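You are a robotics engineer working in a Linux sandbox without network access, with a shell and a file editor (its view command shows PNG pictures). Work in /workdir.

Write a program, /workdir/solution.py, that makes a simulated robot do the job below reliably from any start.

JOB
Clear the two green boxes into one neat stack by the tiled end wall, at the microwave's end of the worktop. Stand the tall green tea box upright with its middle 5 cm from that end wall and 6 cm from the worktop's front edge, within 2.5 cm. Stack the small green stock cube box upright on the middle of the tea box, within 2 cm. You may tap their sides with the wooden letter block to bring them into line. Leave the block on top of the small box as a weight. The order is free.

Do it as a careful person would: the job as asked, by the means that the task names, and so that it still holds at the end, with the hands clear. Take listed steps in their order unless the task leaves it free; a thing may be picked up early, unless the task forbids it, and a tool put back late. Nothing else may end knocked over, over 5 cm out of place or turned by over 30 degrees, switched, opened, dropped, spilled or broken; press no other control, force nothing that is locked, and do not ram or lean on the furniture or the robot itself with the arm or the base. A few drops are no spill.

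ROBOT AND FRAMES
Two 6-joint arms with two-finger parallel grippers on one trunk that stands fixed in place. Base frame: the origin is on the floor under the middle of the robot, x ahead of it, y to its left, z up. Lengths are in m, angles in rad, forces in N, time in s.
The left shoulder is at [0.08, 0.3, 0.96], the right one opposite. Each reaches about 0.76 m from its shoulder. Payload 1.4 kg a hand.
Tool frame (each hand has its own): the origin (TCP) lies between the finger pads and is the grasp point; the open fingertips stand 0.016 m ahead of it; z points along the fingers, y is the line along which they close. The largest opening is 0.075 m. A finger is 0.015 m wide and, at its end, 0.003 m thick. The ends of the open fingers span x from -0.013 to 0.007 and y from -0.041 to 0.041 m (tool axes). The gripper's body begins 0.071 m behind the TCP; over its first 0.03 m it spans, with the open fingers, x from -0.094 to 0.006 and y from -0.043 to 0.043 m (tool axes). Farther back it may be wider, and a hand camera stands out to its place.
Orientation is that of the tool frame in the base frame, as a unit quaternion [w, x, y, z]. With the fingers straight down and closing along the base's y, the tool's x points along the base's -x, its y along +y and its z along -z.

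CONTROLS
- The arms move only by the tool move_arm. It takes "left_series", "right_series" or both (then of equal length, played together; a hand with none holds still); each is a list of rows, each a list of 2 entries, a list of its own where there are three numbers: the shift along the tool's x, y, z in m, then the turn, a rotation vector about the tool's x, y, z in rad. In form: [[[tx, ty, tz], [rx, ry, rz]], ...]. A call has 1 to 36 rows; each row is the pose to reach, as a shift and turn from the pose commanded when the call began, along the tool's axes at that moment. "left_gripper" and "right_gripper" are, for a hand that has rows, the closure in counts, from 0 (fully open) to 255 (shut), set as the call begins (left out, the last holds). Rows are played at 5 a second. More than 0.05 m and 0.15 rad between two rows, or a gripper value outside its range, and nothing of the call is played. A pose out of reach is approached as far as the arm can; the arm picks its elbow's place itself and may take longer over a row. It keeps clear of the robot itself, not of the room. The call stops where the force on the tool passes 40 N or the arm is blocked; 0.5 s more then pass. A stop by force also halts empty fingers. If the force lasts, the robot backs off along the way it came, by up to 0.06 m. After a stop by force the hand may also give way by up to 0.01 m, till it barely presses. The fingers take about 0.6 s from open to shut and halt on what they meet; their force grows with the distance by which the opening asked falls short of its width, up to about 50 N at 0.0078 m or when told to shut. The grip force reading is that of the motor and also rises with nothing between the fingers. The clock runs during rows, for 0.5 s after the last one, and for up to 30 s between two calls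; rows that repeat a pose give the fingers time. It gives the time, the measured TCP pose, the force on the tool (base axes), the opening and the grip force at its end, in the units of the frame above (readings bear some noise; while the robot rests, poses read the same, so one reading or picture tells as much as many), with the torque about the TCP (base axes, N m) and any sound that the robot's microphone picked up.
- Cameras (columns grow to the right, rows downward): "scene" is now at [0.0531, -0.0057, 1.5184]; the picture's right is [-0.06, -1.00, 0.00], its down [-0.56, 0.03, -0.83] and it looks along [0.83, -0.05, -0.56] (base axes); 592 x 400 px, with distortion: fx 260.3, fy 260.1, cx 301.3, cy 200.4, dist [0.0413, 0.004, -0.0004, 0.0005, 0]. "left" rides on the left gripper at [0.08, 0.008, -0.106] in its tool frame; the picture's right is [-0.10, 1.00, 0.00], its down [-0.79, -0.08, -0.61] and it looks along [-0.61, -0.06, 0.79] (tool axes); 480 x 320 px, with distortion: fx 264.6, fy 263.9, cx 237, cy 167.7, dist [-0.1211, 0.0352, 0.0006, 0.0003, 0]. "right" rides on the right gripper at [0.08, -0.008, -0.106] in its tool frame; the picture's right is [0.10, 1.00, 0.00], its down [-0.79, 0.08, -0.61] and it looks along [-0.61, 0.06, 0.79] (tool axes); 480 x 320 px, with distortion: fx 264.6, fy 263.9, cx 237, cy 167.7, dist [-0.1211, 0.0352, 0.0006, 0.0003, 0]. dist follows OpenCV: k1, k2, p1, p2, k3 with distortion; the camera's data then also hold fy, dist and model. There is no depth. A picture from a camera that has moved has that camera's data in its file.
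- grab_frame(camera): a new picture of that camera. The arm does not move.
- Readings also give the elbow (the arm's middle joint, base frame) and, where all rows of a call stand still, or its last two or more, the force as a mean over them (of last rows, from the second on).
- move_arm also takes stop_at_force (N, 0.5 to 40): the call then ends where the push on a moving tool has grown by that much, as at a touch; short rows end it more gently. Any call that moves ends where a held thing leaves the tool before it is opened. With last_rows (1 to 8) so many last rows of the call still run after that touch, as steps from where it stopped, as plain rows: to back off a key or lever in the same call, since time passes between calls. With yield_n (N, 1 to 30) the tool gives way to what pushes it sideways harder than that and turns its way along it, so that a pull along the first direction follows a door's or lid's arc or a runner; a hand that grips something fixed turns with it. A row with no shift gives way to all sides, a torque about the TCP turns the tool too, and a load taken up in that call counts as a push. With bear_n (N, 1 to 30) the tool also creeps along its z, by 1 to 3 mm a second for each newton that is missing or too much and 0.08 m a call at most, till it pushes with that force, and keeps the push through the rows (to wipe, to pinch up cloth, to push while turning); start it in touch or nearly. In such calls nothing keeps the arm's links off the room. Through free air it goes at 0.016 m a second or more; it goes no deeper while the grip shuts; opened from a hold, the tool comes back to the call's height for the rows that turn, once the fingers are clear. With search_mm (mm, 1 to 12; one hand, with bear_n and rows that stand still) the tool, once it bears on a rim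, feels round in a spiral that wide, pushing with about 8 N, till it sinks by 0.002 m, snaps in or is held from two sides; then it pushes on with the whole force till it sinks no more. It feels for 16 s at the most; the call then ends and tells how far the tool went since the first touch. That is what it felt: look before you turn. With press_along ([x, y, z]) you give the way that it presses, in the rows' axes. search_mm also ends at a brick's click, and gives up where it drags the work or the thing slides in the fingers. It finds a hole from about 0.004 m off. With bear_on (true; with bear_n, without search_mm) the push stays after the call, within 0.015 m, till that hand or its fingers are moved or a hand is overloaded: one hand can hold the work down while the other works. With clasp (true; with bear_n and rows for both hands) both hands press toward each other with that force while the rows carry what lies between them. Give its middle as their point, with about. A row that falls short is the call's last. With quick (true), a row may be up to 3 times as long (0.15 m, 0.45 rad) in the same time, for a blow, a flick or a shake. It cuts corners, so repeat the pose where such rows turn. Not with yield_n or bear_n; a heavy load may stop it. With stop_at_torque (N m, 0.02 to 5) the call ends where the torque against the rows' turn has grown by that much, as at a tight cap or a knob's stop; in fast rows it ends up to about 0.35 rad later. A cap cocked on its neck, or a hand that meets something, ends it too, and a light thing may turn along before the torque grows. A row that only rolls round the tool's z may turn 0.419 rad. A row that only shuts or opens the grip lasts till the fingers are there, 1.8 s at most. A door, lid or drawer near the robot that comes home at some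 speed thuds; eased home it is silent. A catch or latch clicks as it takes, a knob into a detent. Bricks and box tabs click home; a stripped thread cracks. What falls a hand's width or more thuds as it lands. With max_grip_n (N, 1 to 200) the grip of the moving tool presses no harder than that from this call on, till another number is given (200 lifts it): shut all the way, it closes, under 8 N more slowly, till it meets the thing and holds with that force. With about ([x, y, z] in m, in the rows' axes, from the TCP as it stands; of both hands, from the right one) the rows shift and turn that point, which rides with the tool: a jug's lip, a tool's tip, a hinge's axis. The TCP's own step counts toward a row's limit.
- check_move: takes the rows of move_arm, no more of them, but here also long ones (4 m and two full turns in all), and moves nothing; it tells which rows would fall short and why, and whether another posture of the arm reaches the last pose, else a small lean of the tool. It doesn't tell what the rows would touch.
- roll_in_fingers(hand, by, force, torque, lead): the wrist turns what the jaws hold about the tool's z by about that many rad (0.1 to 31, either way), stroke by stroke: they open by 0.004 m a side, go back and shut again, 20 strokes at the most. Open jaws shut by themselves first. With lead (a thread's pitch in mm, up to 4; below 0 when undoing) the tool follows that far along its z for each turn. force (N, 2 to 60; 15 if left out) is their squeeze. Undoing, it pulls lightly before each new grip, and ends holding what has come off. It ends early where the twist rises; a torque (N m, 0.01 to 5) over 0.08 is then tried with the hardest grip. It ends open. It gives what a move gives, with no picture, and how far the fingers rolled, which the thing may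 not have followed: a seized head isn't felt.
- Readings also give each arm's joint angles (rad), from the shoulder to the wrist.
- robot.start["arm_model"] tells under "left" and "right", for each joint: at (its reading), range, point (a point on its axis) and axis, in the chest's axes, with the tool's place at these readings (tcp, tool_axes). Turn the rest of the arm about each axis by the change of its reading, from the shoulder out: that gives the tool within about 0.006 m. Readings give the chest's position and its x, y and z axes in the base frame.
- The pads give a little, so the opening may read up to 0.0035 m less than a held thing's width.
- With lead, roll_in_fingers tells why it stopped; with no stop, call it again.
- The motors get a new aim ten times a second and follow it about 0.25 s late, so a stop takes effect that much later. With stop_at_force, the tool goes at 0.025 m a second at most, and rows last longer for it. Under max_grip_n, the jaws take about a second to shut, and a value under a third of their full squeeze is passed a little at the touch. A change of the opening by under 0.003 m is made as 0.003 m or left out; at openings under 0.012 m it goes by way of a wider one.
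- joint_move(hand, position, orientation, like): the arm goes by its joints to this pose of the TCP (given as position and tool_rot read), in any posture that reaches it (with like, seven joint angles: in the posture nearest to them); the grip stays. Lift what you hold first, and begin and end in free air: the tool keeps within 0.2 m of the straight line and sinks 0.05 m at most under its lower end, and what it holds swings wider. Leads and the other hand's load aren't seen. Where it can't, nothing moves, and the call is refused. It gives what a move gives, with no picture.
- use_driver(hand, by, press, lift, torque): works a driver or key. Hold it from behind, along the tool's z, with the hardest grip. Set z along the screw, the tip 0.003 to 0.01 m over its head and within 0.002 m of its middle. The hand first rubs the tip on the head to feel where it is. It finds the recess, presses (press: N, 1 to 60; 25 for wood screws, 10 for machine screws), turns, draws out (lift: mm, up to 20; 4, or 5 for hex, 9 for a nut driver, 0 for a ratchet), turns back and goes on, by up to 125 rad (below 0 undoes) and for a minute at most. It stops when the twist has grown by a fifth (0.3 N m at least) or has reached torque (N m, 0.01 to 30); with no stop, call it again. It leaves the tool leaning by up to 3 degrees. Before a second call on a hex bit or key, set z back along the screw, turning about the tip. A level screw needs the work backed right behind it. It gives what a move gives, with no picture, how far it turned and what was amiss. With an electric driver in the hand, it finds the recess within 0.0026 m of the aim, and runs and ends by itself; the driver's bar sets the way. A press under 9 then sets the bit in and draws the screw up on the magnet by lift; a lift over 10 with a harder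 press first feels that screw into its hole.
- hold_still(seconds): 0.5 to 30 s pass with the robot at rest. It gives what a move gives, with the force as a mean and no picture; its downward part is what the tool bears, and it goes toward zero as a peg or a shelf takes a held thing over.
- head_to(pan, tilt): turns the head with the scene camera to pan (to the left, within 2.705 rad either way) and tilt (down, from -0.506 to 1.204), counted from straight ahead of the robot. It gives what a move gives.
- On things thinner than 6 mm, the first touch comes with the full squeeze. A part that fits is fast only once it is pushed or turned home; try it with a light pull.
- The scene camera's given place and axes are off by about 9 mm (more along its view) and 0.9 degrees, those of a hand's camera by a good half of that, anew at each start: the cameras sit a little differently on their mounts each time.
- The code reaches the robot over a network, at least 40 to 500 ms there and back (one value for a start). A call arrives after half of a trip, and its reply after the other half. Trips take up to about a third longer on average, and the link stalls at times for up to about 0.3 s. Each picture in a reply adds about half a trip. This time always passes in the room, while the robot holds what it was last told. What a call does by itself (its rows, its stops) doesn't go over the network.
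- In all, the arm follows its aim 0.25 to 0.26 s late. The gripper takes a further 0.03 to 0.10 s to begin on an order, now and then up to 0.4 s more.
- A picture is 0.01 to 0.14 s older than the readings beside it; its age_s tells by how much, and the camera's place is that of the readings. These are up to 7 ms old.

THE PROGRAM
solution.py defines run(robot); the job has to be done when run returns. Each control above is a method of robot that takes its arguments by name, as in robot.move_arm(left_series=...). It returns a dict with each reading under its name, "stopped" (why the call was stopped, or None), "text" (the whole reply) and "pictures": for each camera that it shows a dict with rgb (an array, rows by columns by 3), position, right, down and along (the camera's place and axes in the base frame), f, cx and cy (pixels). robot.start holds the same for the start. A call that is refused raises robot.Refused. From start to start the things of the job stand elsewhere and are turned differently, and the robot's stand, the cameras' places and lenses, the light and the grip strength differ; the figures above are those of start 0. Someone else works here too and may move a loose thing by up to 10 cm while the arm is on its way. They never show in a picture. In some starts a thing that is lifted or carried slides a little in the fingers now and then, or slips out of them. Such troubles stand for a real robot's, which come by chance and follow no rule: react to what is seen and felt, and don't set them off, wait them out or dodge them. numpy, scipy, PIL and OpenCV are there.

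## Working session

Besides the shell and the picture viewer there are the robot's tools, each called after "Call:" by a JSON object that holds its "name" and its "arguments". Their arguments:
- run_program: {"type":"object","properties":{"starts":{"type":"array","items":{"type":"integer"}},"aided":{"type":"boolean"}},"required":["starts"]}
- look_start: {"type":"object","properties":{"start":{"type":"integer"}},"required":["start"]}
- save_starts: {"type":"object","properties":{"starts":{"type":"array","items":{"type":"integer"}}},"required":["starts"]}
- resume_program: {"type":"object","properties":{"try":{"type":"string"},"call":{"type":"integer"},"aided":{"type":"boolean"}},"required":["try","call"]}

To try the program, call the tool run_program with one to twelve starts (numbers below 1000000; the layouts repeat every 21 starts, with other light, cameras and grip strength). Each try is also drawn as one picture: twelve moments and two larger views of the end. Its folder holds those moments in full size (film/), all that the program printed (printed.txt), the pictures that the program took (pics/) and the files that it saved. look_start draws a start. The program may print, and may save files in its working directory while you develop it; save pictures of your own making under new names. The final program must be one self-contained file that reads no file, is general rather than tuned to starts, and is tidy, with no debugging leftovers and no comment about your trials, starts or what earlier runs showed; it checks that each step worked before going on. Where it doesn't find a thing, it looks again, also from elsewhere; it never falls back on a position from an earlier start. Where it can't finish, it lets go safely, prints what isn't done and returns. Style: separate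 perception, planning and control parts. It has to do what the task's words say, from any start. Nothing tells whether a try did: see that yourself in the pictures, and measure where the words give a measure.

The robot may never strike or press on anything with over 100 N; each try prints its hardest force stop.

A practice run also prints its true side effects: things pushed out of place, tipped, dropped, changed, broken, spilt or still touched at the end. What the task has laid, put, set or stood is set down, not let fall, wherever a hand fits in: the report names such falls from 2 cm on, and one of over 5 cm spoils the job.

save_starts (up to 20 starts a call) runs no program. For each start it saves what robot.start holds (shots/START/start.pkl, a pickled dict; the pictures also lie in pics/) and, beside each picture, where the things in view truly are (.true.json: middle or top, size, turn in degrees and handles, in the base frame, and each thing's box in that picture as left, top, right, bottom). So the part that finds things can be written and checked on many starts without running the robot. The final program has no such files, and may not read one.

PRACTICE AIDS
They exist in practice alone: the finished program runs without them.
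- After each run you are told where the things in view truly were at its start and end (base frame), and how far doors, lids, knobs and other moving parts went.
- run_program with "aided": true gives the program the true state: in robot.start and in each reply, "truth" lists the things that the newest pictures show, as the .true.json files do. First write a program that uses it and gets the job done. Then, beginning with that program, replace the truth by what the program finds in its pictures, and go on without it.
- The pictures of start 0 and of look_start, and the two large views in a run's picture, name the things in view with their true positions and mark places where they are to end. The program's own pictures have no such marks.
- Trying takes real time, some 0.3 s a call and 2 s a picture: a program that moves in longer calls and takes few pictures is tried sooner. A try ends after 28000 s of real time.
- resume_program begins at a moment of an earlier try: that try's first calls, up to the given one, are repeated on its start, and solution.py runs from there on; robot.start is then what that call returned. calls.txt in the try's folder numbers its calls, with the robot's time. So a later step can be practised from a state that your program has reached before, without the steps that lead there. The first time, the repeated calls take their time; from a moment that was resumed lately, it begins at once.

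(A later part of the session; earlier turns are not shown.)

View /workdir/pics/a.png

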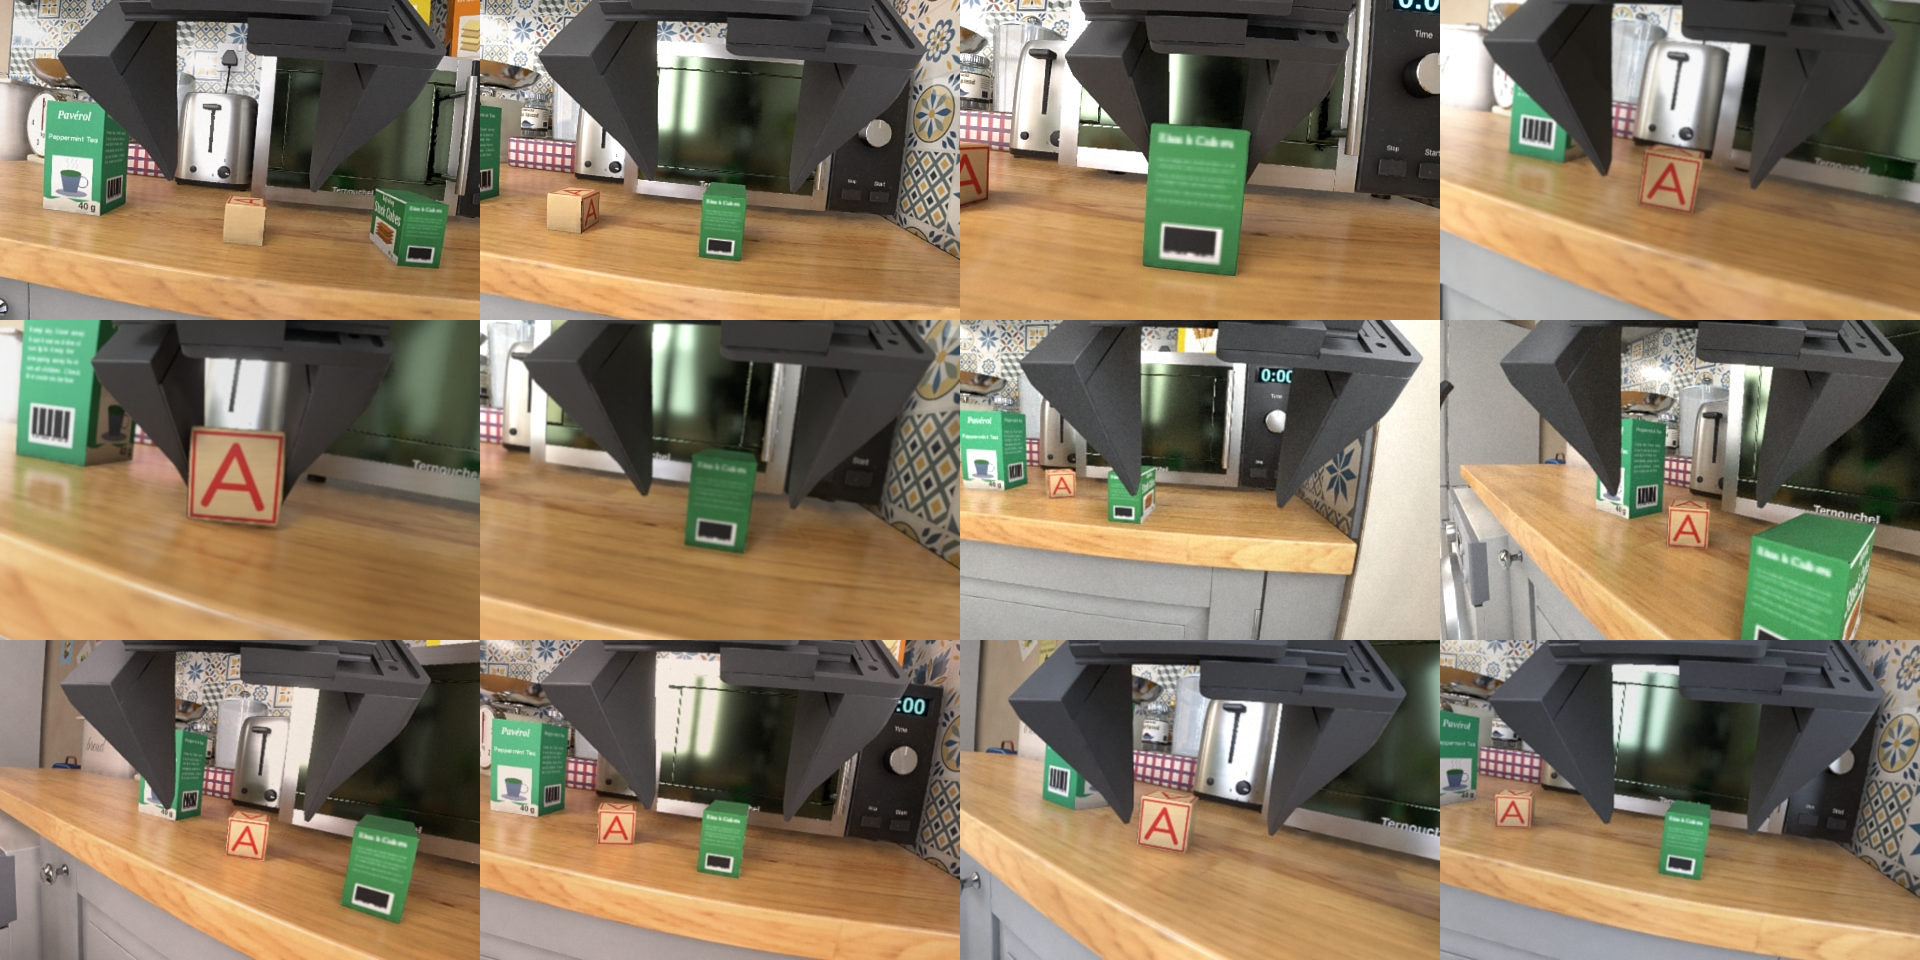

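View /workdir/pics/b.png

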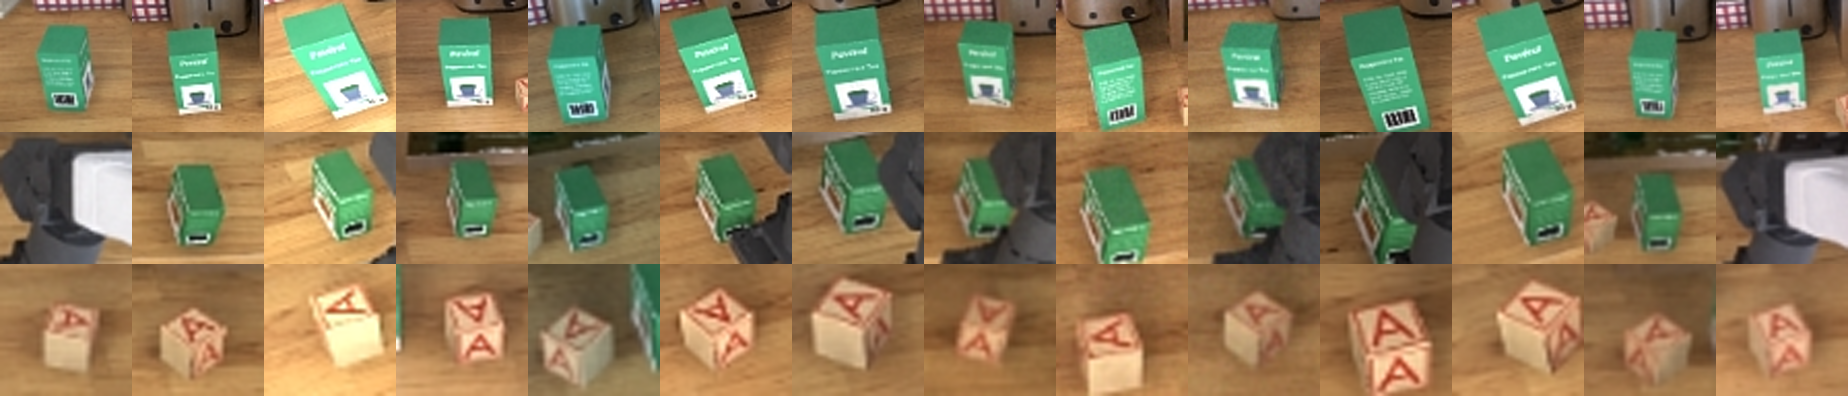

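```bash
cd /workdir; ls; echo ----; cat dev/kin.py; echo ----; cat dev/cam.py; echo ----; cat dev/base.py
```

```text
dev
pics
runs
shots
solution.py
start0
tab.py
----
import numpy as np, pickle
from scipy.spatial.transform import Rotation as Rot
def rot(axis,a): return Rot.from_rotvec(np.asarray(axis,float)*a).as_matrix()
class Arm:
    def __init__(s,m,chest=np.array([0,0,0.96])):
        idx=[0,1,3,4,5,6]
        s.q0=np.array(m['at'])[idx]; s.rng=np.array(m['range'])[idx]
        s.pt=np.array(m['point'])[idx]+chest; ax=np.array(m['axis'])[idx]; s.ax=ax/np.linalg.norm(ax,axis=1)[:,None]
        s.tcp=np.array(m['tcp'])+chest; s.R=Rot.from_matrix(np.array(m['tool_axes']).T).as_matrix()
    def fk(s,q):
        R=np.eye(3);t=np.zeros(3);P=[];A=[]
        for i in range(6):
            P.append(R@s.pt[i]+t);A.append(R@s.ax[i])
            Ri=rot(s.ax[i],q[i]-s.q0[i]); t=t+R@(s.pt[i]-Ri@s.pt[i]); R=R@Ri
        return R@s.tcp+t,R@s.R,np.array(P),np.array(A)
def ik(side,p,R):
    """analytic, returns q, margin(reach m)"""
    sg=1 if side=='right' else -1
    base=np.array([0.06,-0.3*sg,0.96])
    W=p-0.1664*R[:,2]-0.044*R[:,0]
    d=W-base; az=np.arctan2(d[1],d[0]); r=np.hypot(d[0],d[1])-0.02; h=d[2]
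    er=np.array([np.cos(az),np.sin(az),0]); n=np.array([-np.sin(az),np.cos(az),0]); up=np.array([0,0,1.])
    z=R[:,2]; yaw=np.arcsin(np.clip(z@n,-1,1)); el=np.arctan2(z[2],z@er)
    r5=r-0.074*np.cos(el); h5=h-0.074*np.sin(el); D=np.hypot(r5,h5); L1,L2=0.264,0.2523
    margin=L1+L2-D
    if margin<0: return None,margin
    bend=np.arccos(np.clip((D*D-L1*L1-L2*L2)/(2*L1*L2),-1,1))
    e1=np.arctan2(h5,r5)+np.arctan2(L2*np.sin(bend),L1+L2*np.cos(bend))
    a=np.cos(el)*er+np.sin(el)*up; x0=np.cross(n,a)
    y0=np.cross(z,x0); roll=np.arctan2(R[:,0]@y0,R[:,0]@x0)
    q=np.array([sg*az,np.pi/2-e1,bend+0.2405,(e1-bend-el)-0.2405,np.pi/2-sg*yaw,sg*roll])
    return q,margin
RNG=np.array([[-2.58309, 3.01942], [-1.53589, 2.05949], [0.03491, 3.05433], [-1.53589, 1.53589], [0.03491, 3.10669], [-2.05949, 2.05949]])
def toolR(az,pitch,flip=False):
    z=np.array([np.sin(pitch)*np.cos(az),np.sin(pitch)*np.sin(az),-np.cos(pitch)])
    y=np.array([-np.sin(az),np.cos(az),0.])
    if flip:y=-y
    return np.c_[np.cross(y,z),y,z]
if __name__=='__main__':
    s=pickle.load(open('shots/0/start.pkl','rb'))
    for side in('left','right'):
        A=Arm(s['arm_model'][side])
        q=A.q0+np.array([.2,.3,-.2,-.5,.4,.7]); p,R,_,_=A.fk(q); print(q,ik(side,p,R))
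    def rng(side,p,az):
        ok=[]
        for flip in(False,True):
          for pd in range(-100,115,5):
            q,m=ik(side,np.array(p),toolR(az,np.radians(pd),flip))
            if q is not None and m>0.008 and (q>RNG[:,0]+.04).all() and (q<RNG[:,1]-.04).all(): ok.append((pd,flip))
        return [a for a,f in ok if not f],[a for a,f in ok if f]
    import json
    for i in range(21):
        for t in json.load(open(f'shots/{i}/pics/000_scene.true.json'))['things']:
            if 'tea' in t['name']:
                az=np.radians((t['yaw']+90)%180-90)
                p=t['centre'][:2]+[1.01]
                print(i,t['centre'][:2],round(np.degrees(az)))
                for side in('left','right'):
                    a,b=rng(side,p,az); print('    ',side,a,b)
    for z in(1.0,1.085,1.12):
      for az in(-30,-15,0,15):
        print('goal',z,az,rng('right',[0.6,-0.472,z],np.radians(az)))
----
import numpy as np, cv2
def proj(c,P):
    P=np.atleast_2d(P); R=np.array([c['right'],c['down'],c['along']]); X=(P-c['position'])@R.T
    x,y=X[:,0]/X[:,2],X[:,1]/X[:,2]; k1,k2,p1,p2,k3=c['dist']; r=x*x+y*y; g=1+k1*r+k2*r*r+k3*r**3
    return np.c_[c['f']*(x*g+2*p1*x*y+p2*(r+2*x*x))+c['cx'],c['fy']*(y*g+p1*(r+2*y*y)+2*p2*x*y)+c['cy']]
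from scipy.spatial.transform import Rotation as Rot
import itertools
def boxpts(t):
    R=Rot.from_euler('z',t['yaw'],degrees=True).as_matrix()
    return np.array(list(itertools.product((-.5,.5),repeat=3)))*t['size']@R.T+t['centre']
EDG=[(a,b) for a in range(8) for b in range(a) if bin(a^b).count('1')==1]
def drawbox(im,c,P,col,s=1):
    for a,b in EDG:
        Q=np.linspace(P[a],P[b],8); X=(Q-c['position'])@np.array([c['right'],c['down'],c['along']]).T
        if (X[:,2]<0.02).any() or (np.abs(X[:,:2]/X[:,2:])>1.4).any(): continue
        cv2.polylines(im,[np.round(((proj(c,Q)+.5)*s-.5)*16).astype(np.int32)],False,col,1,cv2.LINE_AA,4)
----
import numpy as np, pickle, time
from scipy.spatial.transform import Rotation as Rot
def quatR(q): return Rot.from_quat([q[1],q[2],q[3],q[0]]).as_matrix()
def toolR(az,pitch,roll=0):
    az,pitch,roll=np.radians([az,pitch,roll])
    z=np.array([np.sin(pitch)*np.cos(az),np.sin(pitch)*np.sin(az),-np.cos(pitch)])
    y=np.array([-np.sin(az),np.cos(az),0.])
    return np.c_[np.cross(y,z),y,z]@Rot.from_rotvec([0,0,roll]).as_matrix()
class Ex:
    def __init__(s,robot):
        s.robot=robot; s.log=[]; s.last=robot.start
        s.cmd={h:(np.array(robot.start[h+'_position']),quatR(robot.start[h+'_tool_rot'])) for h in('left','right')}
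    def rows(s,h,p,R,n):
        p0,R0=s.cmd[h]; d=R0.T@(np.array(p)-p0); w=Rot.from_matrix(R0.T@R).as_rotvec()
        return [[list(d*k/n),list(w*k/n)] for k in range(1,n+1)]+[[list(d),list(w)]]
    def go(s,tag,kw={},step=0.03,**T):
        n=2
        for h,(p,R) in T.items():
            p0,R0=s.cmd[h]; n=max(n,int(np.ceil(max(np.linalg.norm(np.array(p)-p0)/step,Rot.from_matrix(R0.T@R).magnitude()/0.1))))
        n=min(n,35)
        r=s.robot.move_arm(**{h+'_series':s.rows(h,p,R,n) for h,(p,R) in T.items()},**kw)
        for h,(p,R) in T.items():
            s.cmd[h]=(np.array(p),R)
            print(tag,h,'t',r['time_s'],'err',np.round(np.array(r[h+'_position'])-p,4),np.round(np.degrees(Rot.from_matrix(quatR(r[h+'_tool_rot'])@R.T).as_rotvec()),2),r[h+'_ft_force'],r[h+'_opening'],r[h+'_grasp_force'],r['stopped'])
        s.last=r; return r
    def pic(s,tag,*cams):
        for c in cams:
            r=s.robot.grab_frame(camera=c); s.log.append(dict(tag=tag,cam=c,pic=r['pictures'][c],truth=r.get('truth'),read={k:v for k,v in s.last.items() if k not in('truth','pictures','text')}))
        return r
    def save(s): pickle.dump(dict(log=s.log,start=s.robot.start),open('log.pkl','wb'))
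    def thing(s,n):
        for r in [dict(truth=l['truth']) for l in s.log[::-1]]+[s.robot.start]:
            for t in r['truth']:
                if n in t['name']: return t
```

```bash
cd /workdir; cat solution.py; echo ----; cat tab.py; python tab.py | head -50; ls runs; ls runs/007_start0 runs/007_start0/pics | head -60
```

```text
import numpy as np, pickle, time
from scipy.spatial.transform import Rotation as Rot
def quatR(q): return Rot.from_quat([q[1],q[2],q[3],q[0]]).as_matrix()
def toolR(az,pitch,roll=0):
    az,pitch,roll=np.radians([az,pitch,roll])
    z=np.array([np.sin(pitch)*np.cos(az),np.sin(pitch)*np.sin(az),-np.cos(pitch)])
    y=np.array([-np.sin(az),np.cos(az),0.])
    return np.c_[np.cross(y,z),y,z]@Rot.from_rotvec([0,0,roll]).as_matrix()
class Ex:
    def __init__(s,robot):
        s.robot=robot; s.log=[]; s.last=robot.start
        s.cmd={h:(np.array(robot.start[h+'_position']),quatR(robot.start[h+'_tool_rot'])) for h in('left','right')}
    def rows(s,h,p,R,n):
        p0,R0=s.cmd[h]; d=R0.T@(np.array(p)-p0); w=Rot.from_matrix(R0.T@R).as_rotvec()
        return [[list(d*k/n),list(w*k/n)] for k in range(1,n+1)]+[[list(d),list(w)]]
    def go(s,tag,kw={},step=0.03,**T):
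        n=2
        for h,(p,R) in T.items():
            p0,R0=s.cmd[h]; n=max(n,int(np.ceil(max(np.linalg.norm(np.array(p)-p0)/step,Rot.from_matrix(R0.T@R).magnitude()/0.1))))
        n=min(n,35)
        r=s.robot.move_arm(**{h+'_series':s.rows(h,p,R,n) for h,(p,R) in T.items()},**kw)
        for h,(p,R) in T.items():
            s.cmd[h]=(np.array(p),R)
            print(tag,h,'t',r['time_s'],'err',np.round(np.array(r[h+'_position'])-p,4),np.round(np.degrees(Rot.from_matrix(quatR(r[h+'_tool_rot'])@R.T).as_rotvec()),2),r[h+'_ft_force'],r[h+'_opening'],r[h+'_grasp_force'],r['stopped'])
        s.last=r; return r
    def pic(s,tag,*cams):
        for c in cams:
            r=s.robot.grab_frame(camera=c); s.log.append(dict(tag=tag,cam=c,pic=r['pictures'][c],truth=r.get('truth'),read={k:v for k,v in s.last.items() if k not in('truth','pictures','text')}))
        return r
    def save(s): pickle.dump(dict(log=s.log,start=s.robot.start),open('log.pkl','wb'))
    def thing(s,n):
        for r in [dict(truth=l['truth']) for l in s.log[::-1]]+[s.robot.start]:
            for t in r['truth']:
                if n in t['name']: return t
import io,contextlib
def run(robot):
    e=Ex(robot); pic=e.pic; state={}
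    def go(tag,**k):
        with contextlib.redirect_stdout(io.StringIO()): r=e.go(tag,**k)
        for t in r['truth']:
            if any(n in t['name'] for n in('tea','stock','block')):
                o=state.get(t['name']); state[t['name']]=t
                if o and (np.abs(np.array(o['centre'])-t['centre']).max()>.002 or abs(o['yaw']-t['yaw'])>2) or tag in('close',) and cur[0] in t['name']:
                    R=quatR(r['right_tool_rot']); print(' ',tag,t['name'][-6:],t['centre'],t['yaw'],t['tilt'],'inhand',np.round((np.array(t['centre'])-r['right_position'])@R*1000),r['right_opening'],r['right_grasp_force'],r['right_ft_force'])
        if r['stopped']: print(' STOP',tag,r['stopped'],r['right_position'])
        return r
    cur=['']
    def T(n): return [t for k,t in state.items() if n in k][0]
    robot.head_to(pan=-0.3,tilt=0.75)
    go('up',right=([0.30,-0.3,1.0],toolR(0,0)),left=([0.30,0.3,1.0],toolR(0,0)))
    go('a',right=([0.33,-0.33,1.0],toolR(0,45)),left=([0.36,0.3,1.0],toolR(-30,45))); pic('a','scene','right')
    go('a',right=([0.33,-0.33,1.0],toolR(0,45)))
    for n,F in(('block',15),('stock',10)):
        cur[0]=n
        for d in(.2,.14,.1,.07,.04,0):
            t=T(n); az=(t['yaw']+25)%90-25 if n=='block' else (t['yaw']+90)%180-90
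            R=toolR(az,48); p=np.array(t['centre'])+[0,0,.007]
            go('app%.2f'%d,right=(p-d*toolR(az,65)[:,2],R),kw=dict(right_gripper=0))
            if d in(.14,.07): pic(n+str(d),'right')
        go('close',right=(p,R),kw=dict(right_gripper=255,max_grip_n=F)); go('close',right=(p,R)); pic(n+'held','right')
        R2=toolR(0,60)
        for q in([0,0,.01],[0,0,.03],[0,0,.08],[0,0,.14],[0,-.06,.14],[0,.03,.14],[0,0,.08],[0,0,.02],[0,0,0]):
            r=go('carry%s'%q,right=(p+q,R if q[2]<.1 else toolR(az,56)))
            if r['stopped']: pic('lost','scene','right'); break
        go('open',right=(p+q,R),kw=dict(right_gripper=0)); go('back',right=(p+q-.12*toolR(az,55)[:,2],R))
    e.save()
    print('.\n'*800)
----
import json,pickle,glob
for i in range(40):
    s=pickle.load(open(f'shots/{i}/start.pkl','rb'))
    T={}
    for c in('scene','left','right'):
        for t in json.load(open(f'shots/{i}/pics/000_{c}.true.json'))['things']: T[t['name']]=t
    print(i,'head',s['head pan, tilt'],'R',s['right_position'],'chest',s['chest position'], 'f',s['pictures']['scene']['f'],s['pictures']['right']['f'])
    for n in T:
        t=T[n]
        if 'size' in t: print('    ',n,t.get('centre',t.get('top')),t['size'],t['yaw'],t.get('tilt'))
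        elif n in('door',): print('    ',n,t['centre'])
0 head [-0.058, 0.592] R [0.397, -0.3009, 0.8844] chest [-0.0, 0.0001, 0.96] f 260.3 264.6
     box of peppermint tea [0.638, 0.079, 0.975] [0.075, 0.065, 0.13] -100.0 0
     worktop over the washer [0.831, 0.154, 0.91] [0.582, 1.352] -180.0 None
     box of stock cubes [0.576, -0.312, 0.94] [0.07, 0.04, 0.06] -180.0 0
     letter block a [0.605, -0.135, 0.93] [0.04, 0.04, 0.04] -53.0 0
     door [0.748, -0.266, 1.043]
1 head [-0.433, 0.838] R [0.3973, -0.301, 0.8842] chest [-0.0, 0.0002, 0.96] f 291.4 264.6
     box of peppermint tea [0.651, 0.034, 0.975] [0.075, 0.065, 0.13] -175.0 0
     worktop over the washer [0.831, 0.154, 0.91] [0.582, 1.352] -180.0 None
     box of stock cubes [0.582, -0.416, 0.94] [0.07, 0.04, 0.06] -180.0 0
     letter block a [0.583, -0.169, 0.93] [0.04, 0.04, 0.04] 61.0 0
     door [0.748, -0.266, 1.043]
2 head [-0.469, 0.953] R [0.3972, -0.3011, 0.8846] chest [-0.0, 0.0, 0.96] f 284.3 264.6
     box of peppermint tea [0.583, 0.033, 0.975] [0.075, 0.065, 0.13] 180.0 0
     worktop over the washer [0.781, 0.154, 0.91] [0.582, 1.352] -180.0 None
     letter block a [0.542, -0.173, 0.93] [0.04, 0.04, 0.04] -117.0 0
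     door [0.698, -0.266, 1.043]
3 head [-0.374, 0.932] R [0.3992, -0.2998, 0.8846] chest [0.0002, -0.0001, 0.9601] f 296.1 264.6
     box of peppermint tea [0.608, 0.115, 0.975] [0.075, 0.065, 0.13] 9.0 0
     worktop over the washer [0.781, 0.204, 0.91] [0.582, 1.352] -180.0 None
     box of stock cubes [0.584, -0.312, 0.94] [0.07, 0.04, 0.06] -180.0 0
     letter block a [0.541, -0.047, 0.93] [0.04, 0.04, 0.04] -81.0 0
     door [0.698, -0.216, 1.043]
4 head [-0.04, 0.627] R [0.397, -0.2998, 0.8846] chest [0.0, -0.0001, 0.96] f 218.3 264.6
     box of peppermint tea [0.633, 0.151, 0.975] [0.075, 0.065, 0.13] 175.0 0
     box of stock cubes [0.582, -0.391, 0.94] [0.07, 0.04, 0.06] -180.0 0
     letter block a [0.603, -0.084, 0.93] [0.04, 0.04, 0.04] 163.0 0
     door [0.748, -0.266, 1.043]
5 head [-0.429, 0.595] R [0.3992, -0.3031, 0.8844] chest [-0.0001, -0.0, 0.9599] f 267.2 264.6
     box of peppermint tea [0.658, 0.073, 0.975] [0.075, 0.065, 0.13] 98.0 0
     worktop over the washer [0.831, 0.154, 0.91] [0.582, 1.352] -180.0 None
     box of stock cubes [0.567, -0.33, 0.94] [0.07, 0.04, 0.06] -180.0 0
     letter block a [0.626, -0.095, 0.93] [0.04, 0.04, 0.04] -164.0 0
     door [0.748, -0.266, 1.043]
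6 head [-0.044, 0.895] R [0.3071, -0.3026, 0.8846] chest [0.0001, 0.0001, 0.96] f 218.2 264.6
     box of peppermint tea [0.61, 0.056, 0.975] [0.075, 0.065, 0.13] -85.0 0
     worktop over the washer [0.781, 0.204, 0.91] [0.582, 1.352] -180.0 None
     box of stock cubes [0.522, -0.228, 0.94] [0.07, 0.04, 0.06] -180.0 0
     letter block a [0.583, -0.087, 0.93] [0.04, 0.04, 0.04] -50.0 0
     door [0.698, -0.216, 1.043]
7 head [-0.414, 0.969] R [0.3967, -0.2971, 0.8842] chest [-0.0001, 0.0002, 0.96] f 246.5 264.6
     box of peppermint tea [0.637, 0.097, 0.975] [0.075, 0.065, 0.13] -86.0 0
     box of stock cubes [0.604, -0.274, 0.94] [0.07, 0.04, 0.06] -180.0 0
     letter block a [0.602, -0.111, 0.93] [0.04, 0.04, 0.04] 2.0 0
     door [0.748, -0.266, 1.043]
8 head [-0.089, 0.817] R [0.3978, -0.3009, 0.8848] chest [-0.0, -0.0, 0.96] f 229.8 264.6
     box of peppermint tea [0.617, 0.03, 0.975] [0.075, 0.065, 0.13] 89.0 0
     worktop over the washer [0.831, 0.154, 0.91] [0.582, 1.352] -180.0 None
     box of stock cubes [0.654, -0.196, 0.94] [0.07, 0.04, 0.06] -180.0 0
     letter block a [0.586, -0.068, 0.93] [0.04, 0.04, 0.04] 99.0 0
002_start1
004_start0
005_start0
005_start8
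006_start37
007_start0
007_start13
007_start2
007_start3
007_start5
007_start6
007_start7
007_start9
runs/007_start0:
calls.txt
film
film.png
log.pkl
pics
printed.txt
solution.py

runs/007_start0/pics:
000_left.json
000_left.png
000_right.json
000_right.png
000_scene.json
000_scene.png
005_scene.json
005_scene.png
006_right.json
006_right.png
011_right.json
011_right.png
014_right.json
014_right.png
020_right.json
020_right.png
038_right.json
038_right.png
042_right.json
042_right.png
048_right.json
048_right.png
053_scene.json
053_scene.png
054_right.json
054_right.png
```

View /workdir/start0/pics/000_scene.png

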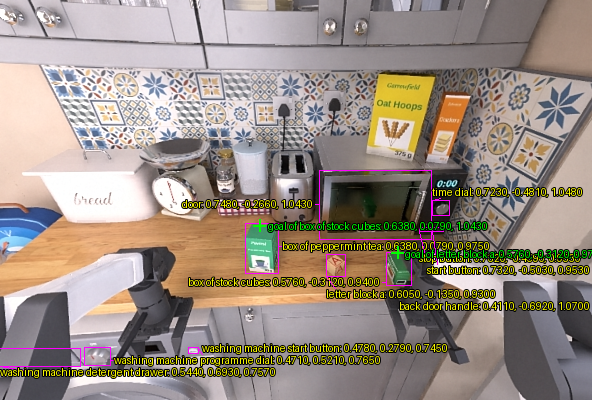

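```bash
cd /workdir; cat dev/sheet.py; python dev/sheet.py runs/007_start0 right,scene /tmp/s.png; ls /tmp/s.png
```

```text
import pickle,sys,cv2,numpy as np
sys.path.insert(0,'dev'); from cam import *
from PIL import Image
d=pickle.load(open(sys.argv[1]+'/log.pkl','rb')); cams=sys.argv[2].split(',')
T={t['name']:t for l in d['log'] for t in l['truth'] if 'size' in t and 'centre' in t and any(k in t['name'] for k in('tea','stock','block'))}
ims=[]
for l in d['log']:
    if l['cam'] not in cams: continue
    im=l['pic']['rgb'].copy()
    for t in T.values(): drawbox(im,l['pic'],boxpts(t),(255,0,255))
    if l['cam']!='scene': im=im[::-1,::-1].copy()
    cv2.putText(im,l['tag']+' '+l['cam'],(5,15),0,.5,(255,255,0),1); ims.append(im)
n=4 if cams!=['scene'] else 3
while len(ims)%n: ims.append(ims[0]*0)
Image.fromarray(np.vstack([np.hstack(ims[i:i+n]) for i in range(0,len(ims),n)])).save('pics/a.png' if len(sys.argv)<4 else sys.argv[3])
print([t for t in d['log'][1]['truth'] if 'box' in t][:3])Traceback (most recent call last):
  File "/workdir/dev/sheet.py", line 15, in <module>
    Image.fromarray(np.vstack([np.hstack(ims[i:i+n]) for i in range(0,len(ims),n)])).save('pics/a.png' if len(sys.argv)<4 else sys.argv[3])
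                               ~~~~~~~~~^^^^^^^^^^^^
    return _nx.concatenate(arrs, 1, dtype=dtype, casting=casting)
           ~~~~~~~~~~~~~~~^^^^^^^^^^^^^^^^^^^^^^^^^^^^^^^^^^^^^^^
ValueError: all the input array dimensions except for the concatenation axis must match exactly, but along dimension 0, the array at index 0 has size 400 and the array at index 1 has size 320
ls: cannot access '/tmp/s.png': No such file or directory
```

```bash
cd /workdir; python dev/sheet.py runs/007_start3 right /tmp/s.png; python dev/sheet.py runs/005_start0 scene /tmp/s2.png; python dev/sheet.py runs/005_start0 right,left /tmp/s3.png
```

```text
[]
[]
[]
```

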